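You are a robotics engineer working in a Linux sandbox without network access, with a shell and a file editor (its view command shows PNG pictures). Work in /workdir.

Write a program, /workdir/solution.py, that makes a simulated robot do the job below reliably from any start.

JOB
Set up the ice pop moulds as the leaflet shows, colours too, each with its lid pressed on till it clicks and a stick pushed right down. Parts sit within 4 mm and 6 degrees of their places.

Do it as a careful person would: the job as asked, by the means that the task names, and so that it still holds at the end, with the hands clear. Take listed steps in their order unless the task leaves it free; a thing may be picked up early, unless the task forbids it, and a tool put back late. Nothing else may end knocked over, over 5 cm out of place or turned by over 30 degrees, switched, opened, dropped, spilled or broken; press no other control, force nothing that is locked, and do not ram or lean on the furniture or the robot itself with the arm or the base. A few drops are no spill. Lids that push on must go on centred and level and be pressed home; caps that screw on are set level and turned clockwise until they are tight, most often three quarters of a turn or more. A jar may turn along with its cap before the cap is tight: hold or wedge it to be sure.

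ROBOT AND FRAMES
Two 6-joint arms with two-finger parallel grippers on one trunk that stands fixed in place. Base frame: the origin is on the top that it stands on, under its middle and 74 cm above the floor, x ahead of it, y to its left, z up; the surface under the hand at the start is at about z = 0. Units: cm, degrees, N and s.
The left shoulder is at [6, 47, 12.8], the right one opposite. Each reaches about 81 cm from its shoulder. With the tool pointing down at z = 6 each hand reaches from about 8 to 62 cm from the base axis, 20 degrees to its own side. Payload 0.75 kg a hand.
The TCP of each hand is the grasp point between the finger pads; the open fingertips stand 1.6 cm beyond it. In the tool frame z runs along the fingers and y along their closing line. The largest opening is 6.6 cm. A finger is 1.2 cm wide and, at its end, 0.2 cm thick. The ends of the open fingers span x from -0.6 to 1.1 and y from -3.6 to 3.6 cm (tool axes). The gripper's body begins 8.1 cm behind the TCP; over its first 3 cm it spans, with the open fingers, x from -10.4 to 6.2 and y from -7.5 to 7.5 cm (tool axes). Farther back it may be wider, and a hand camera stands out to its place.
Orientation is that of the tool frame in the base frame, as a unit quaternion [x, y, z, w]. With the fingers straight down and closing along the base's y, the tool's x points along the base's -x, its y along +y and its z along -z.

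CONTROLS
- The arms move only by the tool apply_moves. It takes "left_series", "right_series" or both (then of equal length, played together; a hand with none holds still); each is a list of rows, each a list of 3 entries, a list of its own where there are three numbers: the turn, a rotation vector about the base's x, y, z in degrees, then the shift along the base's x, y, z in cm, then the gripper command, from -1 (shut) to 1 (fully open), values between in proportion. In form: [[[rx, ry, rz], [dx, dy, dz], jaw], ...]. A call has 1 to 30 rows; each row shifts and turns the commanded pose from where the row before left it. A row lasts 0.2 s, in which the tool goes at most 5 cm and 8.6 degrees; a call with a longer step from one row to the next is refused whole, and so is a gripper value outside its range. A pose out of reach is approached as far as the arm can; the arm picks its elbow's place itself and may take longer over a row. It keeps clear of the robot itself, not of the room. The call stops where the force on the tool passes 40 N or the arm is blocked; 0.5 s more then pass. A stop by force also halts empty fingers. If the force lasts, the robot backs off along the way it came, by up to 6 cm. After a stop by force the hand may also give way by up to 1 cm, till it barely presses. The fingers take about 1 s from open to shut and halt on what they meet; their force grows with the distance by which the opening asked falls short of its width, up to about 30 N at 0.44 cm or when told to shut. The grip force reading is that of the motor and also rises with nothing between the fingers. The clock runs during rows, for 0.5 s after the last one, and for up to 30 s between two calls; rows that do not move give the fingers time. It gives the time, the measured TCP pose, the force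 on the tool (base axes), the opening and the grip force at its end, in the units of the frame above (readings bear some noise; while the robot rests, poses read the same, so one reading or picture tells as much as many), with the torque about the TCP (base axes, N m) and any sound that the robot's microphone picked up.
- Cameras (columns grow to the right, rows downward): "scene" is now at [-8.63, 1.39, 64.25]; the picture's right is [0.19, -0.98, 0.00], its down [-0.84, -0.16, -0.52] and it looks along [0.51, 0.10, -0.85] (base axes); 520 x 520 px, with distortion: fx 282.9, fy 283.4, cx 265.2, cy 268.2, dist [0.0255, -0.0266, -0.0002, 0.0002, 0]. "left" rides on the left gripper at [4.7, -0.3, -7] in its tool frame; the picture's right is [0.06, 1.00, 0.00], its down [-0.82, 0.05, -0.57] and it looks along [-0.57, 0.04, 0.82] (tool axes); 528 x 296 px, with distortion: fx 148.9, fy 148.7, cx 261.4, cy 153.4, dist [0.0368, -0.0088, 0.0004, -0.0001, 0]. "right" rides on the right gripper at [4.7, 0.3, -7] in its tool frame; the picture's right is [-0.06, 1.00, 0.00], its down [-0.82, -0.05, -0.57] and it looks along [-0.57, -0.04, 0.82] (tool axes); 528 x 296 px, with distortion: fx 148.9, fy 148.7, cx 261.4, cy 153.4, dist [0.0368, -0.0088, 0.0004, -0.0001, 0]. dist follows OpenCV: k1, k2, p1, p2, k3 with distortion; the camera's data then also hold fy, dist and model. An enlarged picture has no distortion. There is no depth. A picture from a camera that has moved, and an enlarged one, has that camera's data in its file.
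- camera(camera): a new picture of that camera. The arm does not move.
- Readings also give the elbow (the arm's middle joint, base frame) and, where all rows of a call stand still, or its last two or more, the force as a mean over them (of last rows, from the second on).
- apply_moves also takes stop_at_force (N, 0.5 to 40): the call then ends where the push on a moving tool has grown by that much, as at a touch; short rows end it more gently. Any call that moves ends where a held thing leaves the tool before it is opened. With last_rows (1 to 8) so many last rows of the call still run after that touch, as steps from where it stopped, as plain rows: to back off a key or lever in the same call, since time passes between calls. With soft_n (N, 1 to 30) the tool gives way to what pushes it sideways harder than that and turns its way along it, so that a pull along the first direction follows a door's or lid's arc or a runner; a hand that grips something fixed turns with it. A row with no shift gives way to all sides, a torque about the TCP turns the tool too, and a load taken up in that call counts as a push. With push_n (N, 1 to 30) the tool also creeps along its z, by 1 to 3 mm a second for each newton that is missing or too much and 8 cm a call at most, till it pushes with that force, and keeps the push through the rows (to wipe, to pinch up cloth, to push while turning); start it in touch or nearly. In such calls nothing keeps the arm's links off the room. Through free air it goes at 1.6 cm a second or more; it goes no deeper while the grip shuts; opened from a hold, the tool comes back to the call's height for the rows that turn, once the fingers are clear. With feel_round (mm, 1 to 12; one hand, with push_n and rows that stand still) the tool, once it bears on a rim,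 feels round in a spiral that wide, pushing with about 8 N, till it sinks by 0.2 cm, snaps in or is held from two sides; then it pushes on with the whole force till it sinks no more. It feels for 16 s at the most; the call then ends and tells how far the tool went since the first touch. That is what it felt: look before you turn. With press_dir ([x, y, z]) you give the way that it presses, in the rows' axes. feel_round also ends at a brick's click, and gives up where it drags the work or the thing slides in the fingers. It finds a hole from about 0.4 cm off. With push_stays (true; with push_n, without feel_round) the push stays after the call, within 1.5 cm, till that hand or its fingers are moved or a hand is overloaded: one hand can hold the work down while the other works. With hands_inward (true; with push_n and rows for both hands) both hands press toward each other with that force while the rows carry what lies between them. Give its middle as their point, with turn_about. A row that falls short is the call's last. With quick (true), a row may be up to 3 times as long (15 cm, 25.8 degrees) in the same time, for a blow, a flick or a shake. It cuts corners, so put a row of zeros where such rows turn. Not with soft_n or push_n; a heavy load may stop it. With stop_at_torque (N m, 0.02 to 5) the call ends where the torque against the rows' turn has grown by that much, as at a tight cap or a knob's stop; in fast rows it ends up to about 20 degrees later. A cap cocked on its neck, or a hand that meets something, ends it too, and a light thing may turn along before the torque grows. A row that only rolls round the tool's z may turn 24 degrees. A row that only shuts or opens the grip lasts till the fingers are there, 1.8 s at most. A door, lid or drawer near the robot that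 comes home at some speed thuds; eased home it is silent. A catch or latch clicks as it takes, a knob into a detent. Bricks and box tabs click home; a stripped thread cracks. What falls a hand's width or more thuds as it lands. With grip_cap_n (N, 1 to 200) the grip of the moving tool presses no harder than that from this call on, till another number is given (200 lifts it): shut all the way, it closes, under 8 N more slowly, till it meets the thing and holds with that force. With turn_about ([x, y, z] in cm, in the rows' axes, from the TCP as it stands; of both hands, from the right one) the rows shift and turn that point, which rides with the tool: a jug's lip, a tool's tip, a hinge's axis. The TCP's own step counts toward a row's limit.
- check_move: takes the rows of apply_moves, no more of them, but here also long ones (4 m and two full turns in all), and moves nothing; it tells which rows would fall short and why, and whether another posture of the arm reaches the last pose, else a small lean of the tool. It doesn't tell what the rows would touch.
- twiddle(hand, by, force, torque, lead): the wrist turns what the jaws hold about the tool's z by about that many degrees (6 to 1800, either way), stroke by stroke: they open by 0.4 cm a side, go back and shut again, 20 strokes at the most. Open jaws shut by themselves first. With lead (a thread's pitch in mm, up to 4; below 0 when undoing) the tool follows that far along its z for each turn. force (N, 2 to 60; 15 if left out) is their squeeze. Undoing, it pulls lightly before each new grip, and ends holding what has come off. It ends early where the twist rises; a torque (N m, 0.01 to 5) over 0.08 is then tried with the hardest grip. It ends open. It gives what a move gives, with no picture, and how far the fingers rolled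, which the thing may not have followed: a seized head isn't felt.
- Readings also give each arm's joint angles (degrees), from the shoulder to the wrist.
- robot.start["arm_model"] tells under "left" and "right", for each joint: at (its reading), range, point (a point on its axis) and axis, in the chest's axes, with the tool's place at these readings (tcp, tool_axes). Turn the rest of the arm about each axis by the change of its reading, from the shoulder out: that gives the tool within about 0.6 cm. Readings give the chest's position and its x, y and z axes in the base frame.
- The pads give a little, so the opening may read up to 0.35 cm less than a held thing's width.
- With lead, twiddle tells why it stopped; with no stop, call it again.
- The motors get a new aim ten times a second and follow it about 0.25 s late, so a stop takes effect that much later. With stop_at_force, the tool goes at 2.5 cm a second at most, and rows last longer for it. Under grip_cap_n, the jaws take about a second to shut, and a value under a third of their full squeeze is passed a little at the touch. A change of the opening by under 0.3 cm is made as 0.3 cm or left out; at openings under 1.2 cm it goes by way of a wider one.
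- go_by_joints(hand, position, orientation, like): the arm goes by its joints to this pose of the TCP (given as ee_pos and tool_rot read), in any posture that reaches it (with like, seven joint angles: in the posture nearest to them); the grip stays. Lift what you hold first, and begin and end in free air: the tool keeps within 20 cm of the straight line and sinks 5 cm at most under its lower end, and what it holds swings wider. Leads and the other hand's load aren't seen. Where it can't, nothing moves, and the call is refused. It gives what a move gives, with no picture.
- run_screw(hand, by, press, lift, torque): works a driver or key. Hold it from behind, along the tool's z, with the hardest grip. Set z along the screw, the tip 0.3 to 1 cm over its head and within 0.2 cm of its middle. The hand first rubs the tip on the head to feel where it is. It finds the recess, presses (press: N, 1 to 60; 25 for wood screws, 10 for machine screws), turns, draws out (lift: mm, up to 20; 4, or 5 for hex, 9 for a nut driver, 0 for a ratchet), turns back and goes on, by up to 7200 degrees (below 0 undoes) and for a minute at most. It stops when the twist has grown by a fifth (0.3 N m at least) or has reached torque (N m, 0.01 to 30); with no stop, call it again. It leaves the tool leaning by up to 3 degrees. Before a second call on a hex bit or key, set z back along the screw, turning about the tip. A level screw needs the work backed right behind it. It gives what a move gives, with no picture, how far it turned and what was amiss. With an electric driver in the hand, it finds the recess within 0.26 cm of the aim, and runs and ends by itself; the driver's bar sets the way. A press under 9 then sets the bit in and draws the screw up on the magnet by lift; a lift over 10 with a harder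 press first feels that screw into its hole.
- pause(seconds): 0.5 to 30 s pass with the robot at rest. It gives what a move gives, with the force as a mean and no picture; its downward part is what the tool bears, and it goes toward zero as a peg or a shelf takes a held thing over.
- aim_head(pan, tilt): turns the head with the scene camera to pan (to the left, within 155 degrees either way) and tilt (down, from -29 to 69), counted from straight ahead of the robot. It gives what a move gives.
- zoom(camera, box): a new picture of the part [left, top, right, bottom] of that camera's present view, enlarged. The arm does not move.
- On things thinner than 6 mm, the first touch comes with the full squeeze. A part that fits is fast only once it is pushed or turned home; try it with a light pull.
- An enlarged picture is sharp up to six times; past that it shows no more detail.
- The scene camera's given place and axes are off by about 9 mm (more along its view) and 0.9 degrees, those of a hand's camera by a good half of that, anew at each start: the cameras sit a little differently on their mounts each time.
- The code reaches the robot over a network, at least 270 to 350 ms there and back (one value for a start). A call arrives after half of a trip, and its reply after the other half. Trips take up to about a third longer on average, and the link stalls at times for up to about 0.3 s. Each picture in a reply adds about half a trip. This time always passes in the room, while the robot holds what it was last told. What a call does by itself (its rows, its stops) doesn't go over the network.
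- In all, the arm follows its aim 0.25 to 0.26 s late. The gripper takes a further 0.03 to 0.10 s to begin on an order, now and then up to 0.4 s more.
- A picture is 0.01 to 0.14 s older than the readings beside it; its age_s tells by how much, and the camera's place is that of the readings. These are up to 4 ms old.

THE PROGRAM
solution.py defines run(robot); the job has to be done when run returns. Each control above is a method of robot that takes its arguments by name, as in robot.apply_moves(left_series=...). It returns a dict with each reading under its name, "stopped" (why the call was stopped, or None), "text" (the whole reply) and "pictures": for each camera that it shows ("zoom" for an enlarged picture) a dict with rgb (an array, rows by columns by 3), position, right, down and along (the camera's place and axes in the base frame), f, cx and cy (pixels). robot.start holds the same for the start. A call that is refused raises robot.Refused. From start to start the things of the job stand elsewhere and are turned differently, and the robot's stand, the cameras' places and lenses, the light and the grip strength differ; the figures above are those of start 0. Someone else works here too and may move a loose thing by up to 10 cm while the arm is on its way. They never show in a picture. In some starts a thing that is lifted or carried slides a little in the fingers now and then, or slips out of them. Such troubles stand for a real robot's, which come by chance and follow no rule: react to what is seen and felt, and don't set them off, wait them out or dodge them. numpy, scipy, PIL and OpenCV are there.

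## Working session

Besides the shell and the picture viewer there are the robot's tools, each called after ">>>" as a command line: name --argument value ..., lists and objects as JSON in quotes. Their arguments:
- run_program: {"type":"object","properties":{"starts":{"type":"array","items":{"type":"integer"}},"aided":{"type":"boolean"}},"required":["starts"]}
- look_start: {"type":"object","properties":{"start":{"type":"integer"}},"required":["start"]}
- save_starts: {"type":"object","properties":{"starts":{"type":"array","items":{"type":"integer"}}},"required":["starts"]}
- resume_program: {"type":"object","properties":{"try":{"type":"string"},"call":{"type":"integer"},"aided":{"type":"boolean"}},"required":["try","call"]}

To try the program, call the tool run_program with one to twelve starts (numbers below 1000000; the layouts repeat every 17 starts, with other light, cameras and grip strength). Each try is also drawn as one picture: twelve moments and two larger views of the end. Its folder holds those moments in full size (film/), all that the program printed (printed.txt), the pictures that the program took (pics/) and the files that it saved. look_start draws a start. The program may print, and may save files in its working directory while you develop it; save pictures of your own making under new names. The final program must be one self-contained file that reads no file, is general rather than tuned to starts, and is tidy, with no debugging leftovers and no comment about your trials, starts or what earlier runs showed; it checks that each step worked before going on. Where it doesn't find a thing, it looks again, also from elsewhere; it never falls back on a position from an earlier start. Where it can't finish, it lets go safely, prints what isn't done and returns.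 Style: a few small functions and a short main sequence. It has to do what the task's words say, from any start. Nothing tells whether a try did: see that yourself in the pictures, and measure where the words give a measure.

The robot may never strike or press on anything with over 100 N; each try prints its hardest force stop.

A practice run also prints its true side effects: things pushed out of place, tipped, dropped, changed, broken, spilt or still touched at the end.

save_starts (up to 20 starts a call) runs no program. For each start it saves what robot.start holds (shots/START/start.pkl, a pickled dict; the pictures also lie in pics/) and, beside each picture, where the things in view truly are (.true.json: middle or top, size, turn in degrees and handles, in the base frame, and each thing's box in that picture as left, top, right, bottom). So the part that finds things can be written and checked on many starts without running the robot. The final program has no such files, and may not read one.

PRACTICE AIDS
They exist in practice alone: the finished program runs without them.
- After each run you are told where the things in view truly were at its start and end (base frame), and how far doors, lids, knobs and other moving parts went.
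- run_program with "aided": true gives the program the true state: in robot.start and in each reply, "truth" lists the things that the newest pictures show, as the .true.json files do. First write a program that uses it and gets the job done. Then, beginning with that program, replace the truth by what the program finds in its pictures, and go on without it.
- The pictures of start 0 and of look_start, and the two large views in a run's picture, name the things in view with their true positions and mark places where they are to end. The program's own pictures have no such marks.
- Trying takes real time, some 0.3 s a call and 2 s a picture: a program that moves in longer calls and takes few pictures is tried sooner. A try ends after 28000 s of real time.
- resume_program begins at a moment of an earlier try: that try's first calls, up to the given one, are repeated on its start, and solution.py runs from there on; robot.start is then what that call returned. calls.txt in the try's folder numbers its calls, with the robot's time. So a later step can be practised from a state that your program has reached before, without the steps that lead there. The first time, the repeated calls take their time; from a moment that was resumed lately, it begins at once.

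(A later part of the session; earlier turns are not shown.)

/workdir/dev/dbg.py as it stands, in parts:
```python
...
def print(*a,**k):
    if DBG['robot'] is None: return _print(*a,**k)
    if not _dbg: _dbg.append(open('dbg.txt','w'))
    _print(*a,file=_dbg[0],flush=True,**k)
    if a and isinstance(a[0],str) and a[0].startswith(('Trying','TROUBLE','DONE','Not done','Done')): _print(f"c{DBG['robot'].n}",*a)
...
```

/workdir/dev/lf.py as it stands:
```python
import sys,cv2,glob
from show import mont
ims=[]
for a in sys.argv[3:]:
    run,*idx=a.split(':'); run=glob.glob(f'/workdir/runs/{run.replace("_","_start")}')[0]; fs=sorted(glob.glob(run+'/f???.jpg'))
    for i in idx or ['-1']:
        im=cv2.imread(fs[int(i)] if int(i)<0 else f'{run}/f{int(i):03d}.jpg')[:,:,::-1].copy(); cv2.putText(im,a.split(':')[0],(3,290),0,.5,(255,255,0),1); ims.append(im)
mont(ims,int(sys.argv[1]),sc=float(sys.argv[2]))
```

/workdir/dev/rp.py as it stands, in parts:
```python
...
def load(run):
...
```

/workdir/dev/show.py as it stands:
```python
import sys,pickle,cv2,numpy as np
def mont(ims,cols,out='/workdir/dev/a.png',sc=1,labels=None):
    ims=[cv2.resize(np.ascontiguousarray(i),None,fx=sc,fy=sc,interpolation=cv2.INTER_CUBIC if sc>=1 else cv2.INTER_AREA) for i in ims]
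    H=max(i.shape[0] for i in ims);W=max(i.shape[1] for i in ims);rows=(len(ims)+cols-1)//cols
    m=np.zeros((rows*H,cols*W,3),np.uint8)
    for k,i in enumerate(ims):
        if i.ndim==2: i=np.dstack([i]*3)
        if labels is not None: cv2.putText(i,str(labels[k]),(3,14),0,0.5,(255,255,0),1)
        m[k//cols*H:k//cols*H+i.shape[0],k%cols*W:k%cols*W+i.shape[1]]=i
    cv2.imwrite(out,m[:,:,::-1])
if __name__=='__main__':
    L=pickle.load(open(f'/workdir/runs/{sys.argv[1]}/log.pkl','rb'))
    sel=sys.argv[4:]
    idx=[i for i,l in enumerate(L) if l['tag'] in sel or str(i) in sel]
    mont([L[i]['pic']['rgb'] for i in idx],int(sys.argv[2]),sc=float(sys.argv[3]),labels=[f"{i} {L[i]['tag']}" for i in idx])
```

```bash
cd /workdir; for r in 112 103 104; do echo == $r; grep -B5 "^Trying" runs/021_start$r/dbg.txt | grep -v "still there" | cut -c1-170 | head -38; done
```

```text
== 112
   over [ 0.03  0.05  5.17  0.26 -0.05 -0.16]
   !! c 183 stopped in row 6 (left hand): the force on the tool changed by as much as was asked; the commanded pose now li None
   !! c 184 stopped in row 6 (left hand): the force on the tool changed by as much as was asked; the commanded pose now li None
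   down 3.0999999999999996 False [-0.05  0.15  4.69  0.56  0.09 -0.13] [-0.1  1.2  0.3]
   fit#39 c187 mouldx1 FAILED 0.38 n 43 tries 25 [-0.  0.  0.  0.  0.  0.]
Trying again: the yellow mould is not in the fingers as it was.
--
   inspect True [-0.18 -0.06 -0.05  0.06  0.09 -0.3 ]
CARRY white lid c 343 t 626.6
plan white lid right 0.36 1.3 0.36 pink mould
   fit#83 c345 lidx1 ok 0.59 n 85 tries 25 [-2.97  0.6  -0.07  0.11 -0.08  2.  ]
   fit#84 c347 lidx1 FAILED 0.28 n 68 tries 25 [-0.  0. -0.  0. -0. -0.]
Trying again: the white lid is not where it was.
--
   fit#120 c458 lidx1 ok 1.00 n 161 tries 1 [ 0.19  0.17 -0.01 -0.05  0.07 -0.08]
   inspect True [ 0.19  0.17 -0.01 -0.05  0.07 -0.08]
CARRY wood stick c 458 t 825.2
plan wood stick left 1.73 0.2 1.44 white lid
   fit#121 c463 stickx1 FAILED 0.51 n 90 tries 25 [ 0.  0.  0.  0.  0. -0.]
Trying again: the wood stick is not where it was.
--
   stock {'holder': 1, 'leaflet': 1, 'stand': 1, 'mould': 6, 'lid': 6, 'rack': 1, 'stick': 6} missing []
CARRY wood stick c 474 t 854.9
plan wood stick left 2.73 0.2 1.44 white lid
   fit#122 c477 stickx1 FAILED 0.44 n 81 tries 25 [ 0.  0.  0.  0.  0. -0.]
Trying again: the wood stick is not where it was.
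--
   stock {'holder': 1, 'leaflet': 1, 'stand': 1, 'mould': 6, 'lid': 6, 'rack': 1, 'stick': 6} missing []
CARRY wood stick c 488 t 877.0
plan wood stick left 2.74 0.2 2.56 white lid
   fit#123 c491 stickx1 FAILED 0.45 n 86 tries 25 [ 0.  0.  0.  0.  0. -0.]
Trying again: the wood stick is not where it was.
== 103
   fingers [0.17 0.06 0.  ]
CARRY blue holder c 60 t 101.3
plan blue holder left 0.36 0.8 0.36 steel stand
   fit#3 c62 holderx1 ok 1.00 n 235 tries 1 [-0.01  0.01  0.09  0.05 -0.04  0.02]
   fit#4 c64 holderx1 FAILED 0.24 n 55 tries 25 [ 0.  0.  0. -0.  0. -0.]
Trying again: the blue holder is not where it was.
--
   fit#19 c142 mouldx1 ok 0.88 n 197 tries 1 [ 0.    0.01 -0.01  0.04 -0.06 -0.1 ]
   fit#20 c144 mouldx1 ok 0.88 n 121 tries 1 [ 0.01  0.04  0.   -0.01  0.   -0.03]
   width 4.34 [ 0.9 -1.   1.6] [-0.05 -0.04  0.18  0.27  0.09 -0.24]
   fit#21 c149 mouldx1 ok 0.75 n 100 tries 1 [-0.05  0.03  0.   -0.25 -0.    0.11]
   fit#22 c151 mouldx1 FAILED 0.49 n 69 tries 25 [ 0.  0.  0. -0.  0.  0.]
Trying again: the yellow mould is not in the fingers as it was.
--
   over [ 0.03 -0.01  5.07 -0.01 -0.08 -0.16]
   !! c 202 stopped in row 5 (left hand): the force on the tool changed by as much as was asked; the commanded pose now li None
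   !! c 203 stopped in row 5 (left hand): the force on the tool changed by as much as was asked; the commanded pose now li None
   down 3.0999999999999996 False [ 0.06 -0.07  4.48  0.01 -0.28  0.37] [0.1 0.  0. ]
   fit#30 c206 mouldx1 FAILED 0.41 n 63 tries 25 [ 0.  0.  0.  0. -0. -0.]
Trying again: the yellow mould is not in the fingers as it was.
--
   fit#32 c241 mouldx1 ok 1.00 n 188 tries 1 [ 0.05 -0.14  0.03  0.06  0.14  0.11]
   fit#33 c243 mouldx1 ok 1.00 n 275 tries 1 [ 0.    0.01  0.02  0.08  0.06 -0.11]
   width 4.34 [-0.3  0.2  3.3] [-0.03  0.14  0.21 -0.33  0.09 -0.07]
   fit#34 c248 mouldx1 ok 0.99 n 169 tries 1 [-0.01  0.04  0.01  0.39  0.04  0.1 ]
   fit#35 c251 mouldx1 FAILED 0.47 n 63 tries 25 [ 0. -0. -0. -0. -0.  0.]
Trying again: the yellow mould is not in the fingers as it was.
--
   fit#37 c286 mouldx1 ok 0.98 n 176 tries 1 [ 0.1  -0.08  0.02  0.02  0.14  0.07]
   fit#38 c288 mouldx1 ok 0.98 n 245 tries 1 [ 0.01 -0.01  0.01  0.    0.07 -0.01]
   width 4.34 [-0.4  3.6  1. ] [ 0.09 -0.08  0.29  0.41  0.15 -0.08]
   fit#39 c294 mouldx1 ok 0.98 n 120 tries 1 [-0.08  0.03 -0.03 -0.29 -0.04  0.08]
   fit#40 c296 mouldx1 FAILED 0.37 n 50 tries 25 [ 0. -0.  0. -0. -0. -0.]
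Trying again: the yellow mould is not in the fingers as it was.
== 104
CARRY white lid c 260 t 495.3
plan white lid left 0.0 1.3 0.0 green mould
   fit#66 c262 lidx1 ok 1.00 n 145 tries 1 [-0.11 -0.07  0.08 -0.01  0.02  0.26]
   fit#67 c264 lidx1 ok 1.00 n 168 tries 1 [-0.03  0.05  0.03 -0.01  0.04  0.  ]
   width 2.21 [-2.1  3.2 -0.3] [ 0.22 -0.1   0.22  0.05  0.53  0.02]
Trying again: the fingers missed the white lid.
--
   fit#119 c429 stickx1 ok 0.87 n 114 tries 1 [-0.   -0.02 -0.01 -0.25 -0.91 -0.08]
   fit#120 c432 holderx14 ok 0.94 n 386 tries 1 [-0.04 -0.01  0.06 -0.03 -0.01 -0.02]
   fit#121 c432 lidx1 ok 1.00 n 74 tries 1 [ 0.    0.    0.   -0.   -0.   -0.04]
   fit#122 c433 lidx1 ok 1.00 n 101 tries 1 [ 0.09 -0.02  0.    0.    0.    0.  ]
   fit#123 c433 stickx1 FAILED 0.35 n 66 tries 25 [-0. -0. -0. -0.  0. -0.]
Trying again: the wood stick is not in the fingers as it was.
--
   fit#127 c463 stickx1 ok 0.80 n 110 tries 25 [-0.01 -0.02 -0.04 -0.28  0.02 -0.04]
   fit#128 c466 holderx14 ok 0.95 n 383 tries 1 [-0.03  0.01  0.02 -0.02 -0.   -0.01]
   fit#129 c466 lidx1 ok 0.99 n 71 tries 1 [ 0. -0.  0.  0. -0. -0.]
   fit#130 c467 lidx1 ok 0.98 n 96 tries 1 [ 0.12 -0.02  0.    0.    0.    0.  ]
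   fit#131 c467 stickx1 FAILED 0.45 n 85 tries 25 [ 0.  0.  0. -0.  0.  0.]
Trying again: the wood stick is not in the fingers as it was.
--
   fit#135 c496 stickx1 ok 0.81 n 95 tries 7 [-0.22 -0.03  0.21  1.16 -5.1   1.59]
   fit#136 c499 holderx14 ok 0.95 n 373 tries 1 [ 0.02  0.02  0.01 -0.01  0.    0.03]
   fit#137 c499 lidx1 ok 0.97 n 70 tries 1 [ 0.   -0.    0.   -0.   -0.   -0.01]
   fit#138 c500 lidx1 ok 1.00 n 115 tries 1 [ 0.1  -0.05  0.    0.    0.   -0.  ]
   fit#139 c500 stickx1 FAILED 0.46 n 77 tries 25 [ 0.  0. -0.  0.  0.  0.]
Trying again: the wood stick is not in the fingers as it was.
--
   fit#143 c529 stickx1 ok 0.91 n 106 tries 7 [-0.19 -0.03  0.23  1.08 -5.13  1.56]
   fit#144 c532 holderx14 ok 0.95 n 395 tries 1 [ 0.02 -0.02 -0.   -0.01 -0.    0.01]
   fit#145 c532 lidx1 ok 1.00 n 83 tries 1 [-0.   -0.    0.    0.   -0.   -0.01]
   fit#146 c533 lidx1 ok 1.00 n 127 tries 1 [ 0.09 -0.03  0.   -0.    0.   -0.  ]
   fit#147 c533 stickx1 FAILED 0.48 n 83 tries 25 [ 0.  0. -0. -0.  0. -0.]
Trying again: the wood stick is not in the fingers as it was.
--
   fit#151 c562 stickx1 ok 0.75 n 86 tries 25 [ 0.   -0.03 -0.01  0.19 -0.3  -0.03]
   fit#152 c565 holderx14 ok 0.93 n 390 tries 1 [-0.    0.   -0.02 -0.01  0.   -0.03]
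   fit#153 c565 lidx1 ok 0.99 n 71 tries 1 [-0.    0.    0.   -0.   -0.    0.01]
```

```bash
cd /workdir/dev; grep -A12 "CARRY green mould c 1" ../runs/021_start108/dbg.txt | cut -c1-150 | head -14; python3 lf.py 3 1.0 021_108:10:11:12:13:14:15:21:31:34 021_3:8:9:10
```

```text
CARRY green mould c 102 t 195.7
plan green mould left 0.0 2.6 0.0 blue holder
   fit#9 c105 mouldx1 ok 0.83 n 133 tries 1 [ 0.07  0.11 -0.08 -0.01  0.02  0.3 ]
   fit#10 c107 mouldx1 ok 0.83 n 159 tries 1 [-0.01  0.03 -0.04 -0.09 -0.02  0.2 ]
   width 2.45 [1.1 0.1 3.2] [-0.05 -0.06  0.14 -0.1  -0.42  0.04]
   fit#11 c112 mouldx1 ok 0.83 n 125 tries 1 [-0.18  0.01  0.03 -0.54 -0.29  0.26]
   fit#12 c115 mouldx1 ok 0.66 n 115 tries 25 [-0.02  0.    0.05  0.09 -1.62 -0.07]
   fit#13 c117 holderx2 ok 0.97 n 146 tries 1 [-0.02  0.09  0.1  -0.03 -0.    0.03]
   fit#14 c119 holderx2 ok 0.97 n 147 tries 1 [-0.    0.01 -0.   -0.01 -0.01  0.06]
   over [-0.09  0.01  4.9   0.12  0.25 -0.12]
   !! c 122 stopped in row 6 (left hand): the force on the tool changed by as much as was asked; the commanded pose now li None
   !! c 123 stopped in row 4 (left hand): the force on the tool changed by as much as was asked; the commanded pose now li None
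   down 3.0999999999999996 False [-0.07 -0.3   4.36 -0.49  0.04  0.12] [-1.3  2.4 -1.1]
```

View /workdir/dev/a.png

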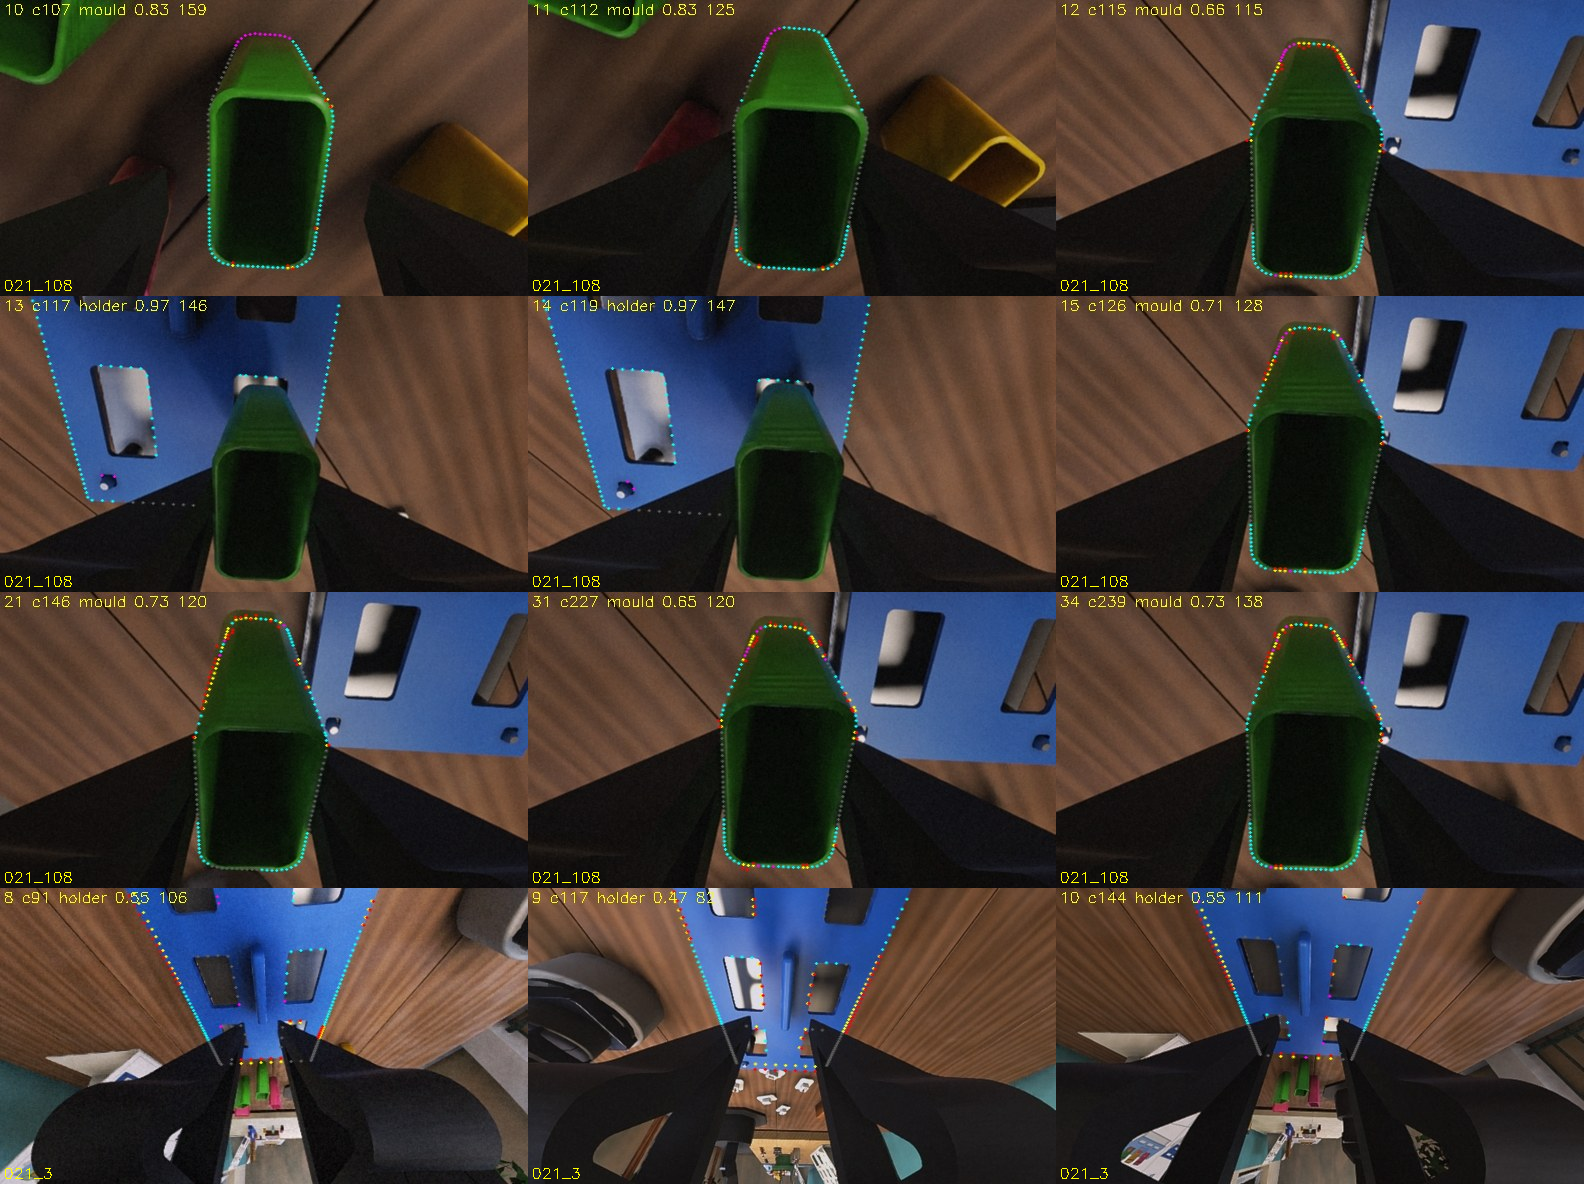

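```bash
cd /workdir/dev; python3 lf.py 3 1.0 021_103:4:21:22:26:27:28:30:34:35 021_112:36:37:39:121:122:123
```

```text
(no output)
```

View /workdir/dev/a.png

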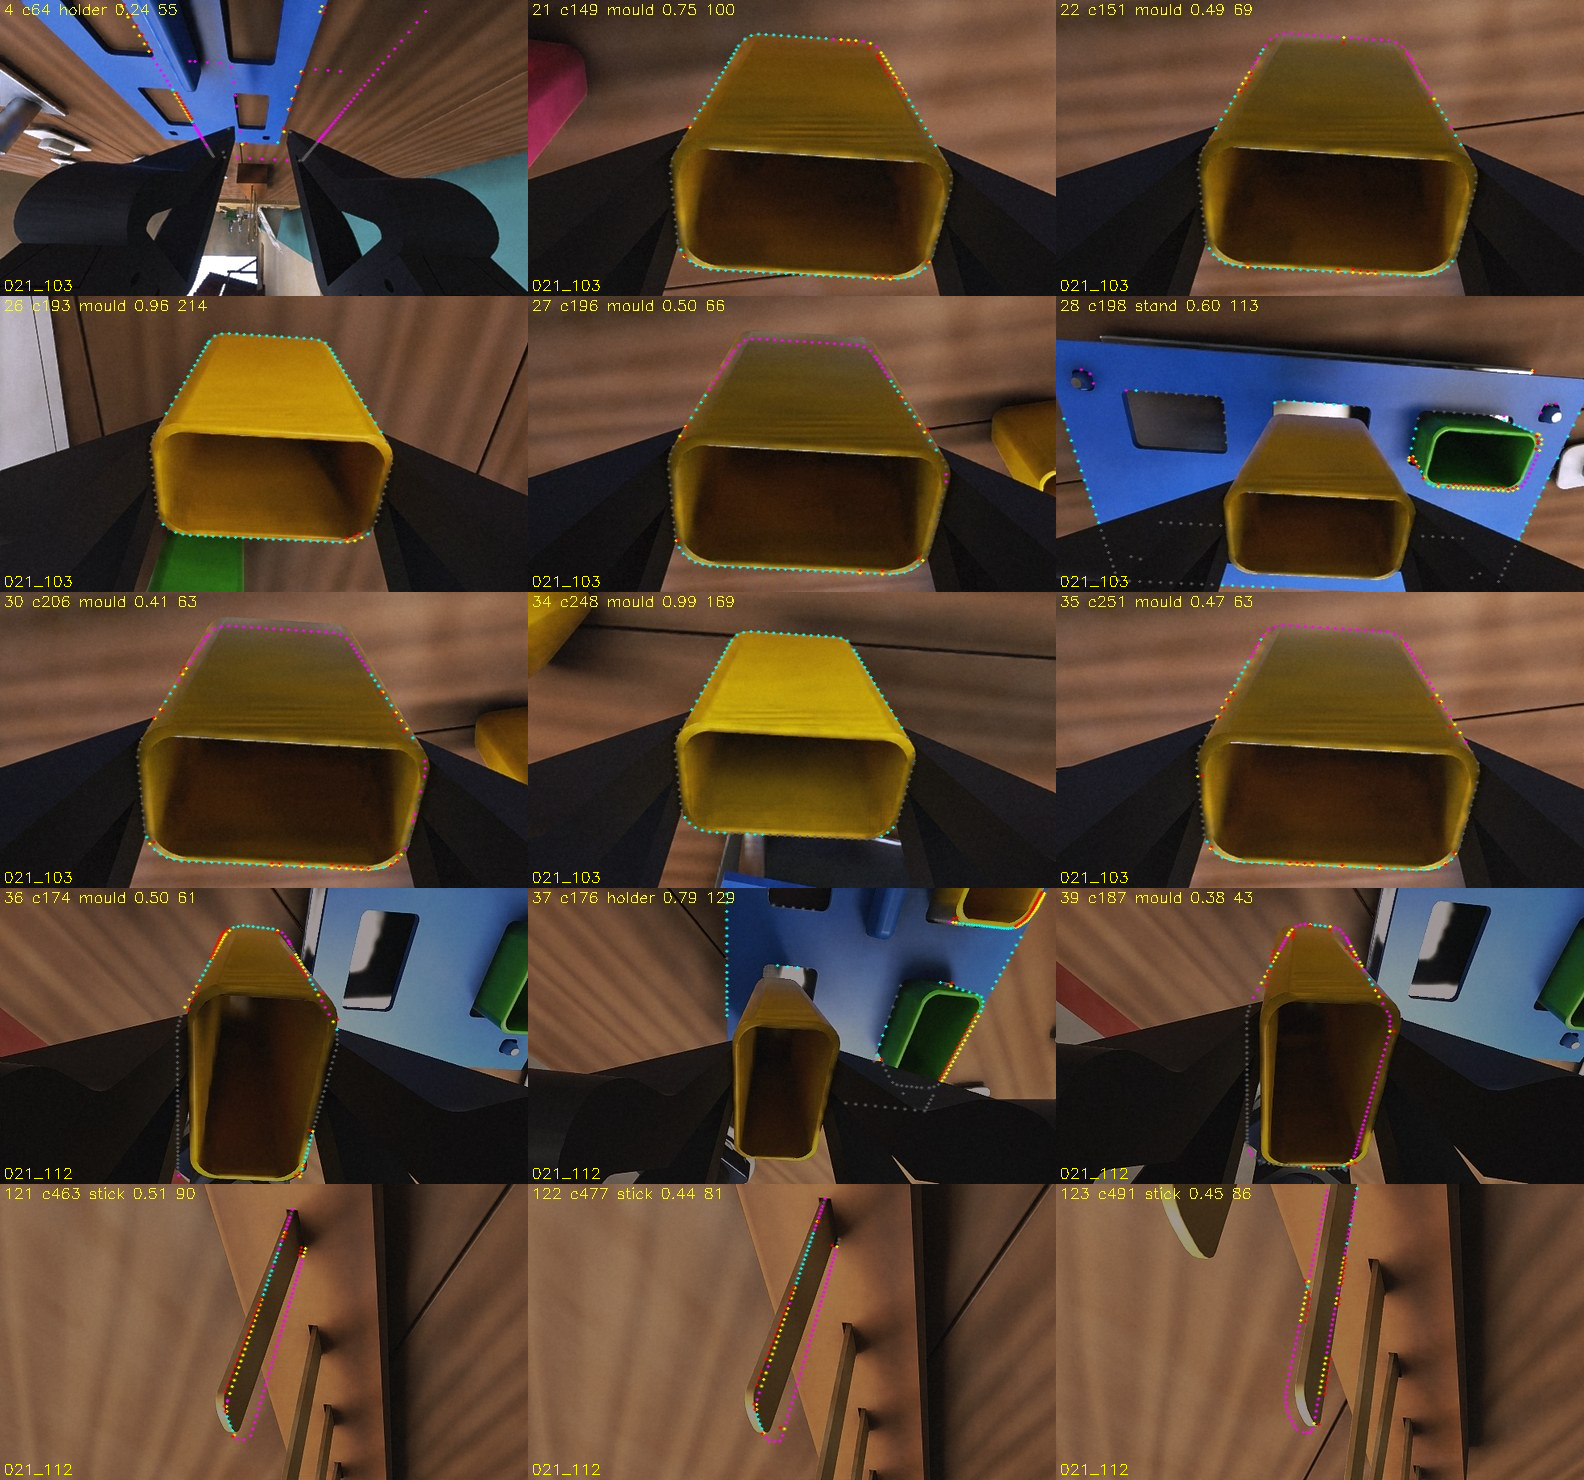

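```bash
cd /workdir/dev; cat df.py show.py; cat > g1.py <<'EOF'
from rp import *
cases=[('021_start108',12),('021_start103',27),('021_start112',36),('021_start112',121),('021_start104',135),('021_start104',139)]
ims=[]; C={}
for run,k in cases:
    F=C.setdefault(run,None) or load(run); C[run]=F; v=F[k]['views'][0]
    L=np.log(v.rgb+10); M=np.float32([[1/3,1/3,1/3],[2.5,-2.5,0],[1,1,-2]]); X=cv2.GaussianBlur(L@M.T,(0,0),1.2)
    g=np.sqrt((np.gradient(X,axis=0)**2+np.gradient(X,axis=1)**2))
    ims+= [np.clip(v.rgb*1.3,0,255).astype(np.uint8), np.clip(g*2500,0,255).astype(np.uint8), np.clip(norm(g,axis=2)*2500,0,255).astype(np.uint8)[...,None].repeat(3,2)]
    print(run,k,v.focal,np.median(g,axis=(0,1)),v.gains)
mont(ims,3,sc=1)
EOF
python3 g1.py
```

```text
def dimfit(kind,make,x0,items,sig=FLAT,iters=6,prior=.3):
    """items: (view,part,others)"""
    x=np.array(x0,float)
    for it in range(iters):
        SHAPES[kind]=make(x); H=np.eye(len(x))/prior**2; b=-(x-x0)/prior**2; sh=[]
        for k,(v,p,others) in enumerate(items):
            p=p.at(p.T); m,s,c,_=fit([v],[p],p.T,sig,(7,4,3),others); p=p.at(m@p.T); items[k]=(v,p,others); sh.append(s)
            # points with their edge index and fraction
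            P,u,d=outline(v,p,others); o,f,_=find_edges(v,u,d,p.colour,4); P,u,d,o=P[f],u[f],d[f],o[f]
            Q=put(inv(p.T),P); E=p.shape.edges; A,B=E[:,0],E[:,1]
            t=np.clip(((Q[:,None]-A)*(B-A)).sum(-1)/((B-A)**2).sum(-1),0,1); dist=norm(Q[:,None]-A-t[...,None]*(B-A),axis=-1); i=dist.argmin(1); t=t[np.arange(len(Q)),i][:,None]
            J=[]
            for j in range(len(x)):
                E2=make(x+1e-3*np.eye(len(x))[j]).edges; J.append(((v.pixels(put(p.T,E2[i,0]*(1-t)+E2[i,1]*t))-u)*d).sum(1)*1e3)
            for j in range(6):
                J.append(((v.pixels(put(p.T@twist(np.eye(6)[j]*1e-3),Q))-u)*d).sum(1)*1e3)
            J=np.array(J).T; w=1/(1+(o/1.5)**2)**2/4; n=len(x)
            M=J.T*w@J; M[n:,n:]+=np.diag((np.array(sig)+1e-4)**-2.); r=J.T*w@o
            K=M[:n,n:]@inv(M[n:,n:]); H+=M[:n,:n]-K@M[n:,:n]; b+=r[:n]-K@r[n:]
        x+=np.linalg.solve(H,b); print(x.round(3),np.mean(sh).round(3),np.min(sh).round(2))
    SHAPES[kind]=make(x); return x
import sys,pickle,cv2,numpy as np
def mont(ims,cols,out='/workdir/dev/a.png',sc=1,labels=None):
    ims=[cv2.resize(np.ascontiguousarray(i),None,fx=sc,fy=sc,interpolation=cv2.INTER_CUBIC if sc>=1 else cv2.INTER_AREA) for i in ims]
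    H=max(i.shape[0] for i in ims);W=max(i.shape[1] for i in ims);rows=(len(ims)+cols-1)//cols
    m=np.zeros((rows*H,cols*W,3),np.uint8)
    for k,i in enumerate(ims):
        if i.ndim==2: i=np.dstack([i]*3)
        if labels is not None: cv2.putText(i,str(labels[k]),(3,14),0,0.5,(255,255,0),1)
        m[k//cols*H:k//cols*H+i.shape[0],k%cols*W:k%cols*W+i.shape[1]]=i
    cv2.imwrite(out,m[:,:,::-1])
if __name__=='__main__':
    L=pickle.load(open(f'/workdir/runs/{sys.argv[1]}/log.pkl','rb'))
    sel=sys.argv[4:]
    idx=[i for i,l in enumerate(L) if l['tag'] in sel or str(i) in sel]
    mont([L[i]['pic']['rgb'] for i in idx],int(sys.argv[2]),sc=float(sys.argv[3]),labels=[f"{i} {L[i]['tag']}" for i in idx])
021_start108 12 [372.7 372.7] [0.02 0.02 0.02] [0.97 0.93 0.92]
021_start103 27 [497.4 497.4] [0.01 0.01 0.02] [1.09 1.08 1.23]
021_start112 36 [370.6 370.6] [0.01 0.01 0.01] [0.63 0.59 0.6 ]
021_start112 121 [435.7 435.7] [0.01 0.01 0.01] [0.63 0.59 0.6 ]
021_start104 135 [396.2 396.2] [0.01 0.01 0.01] [1.11 1.05 1.02]
021_start104 139 [326.4 326.4] [0.02 0.01 0.01] [1.11 1.05 1.02]
```

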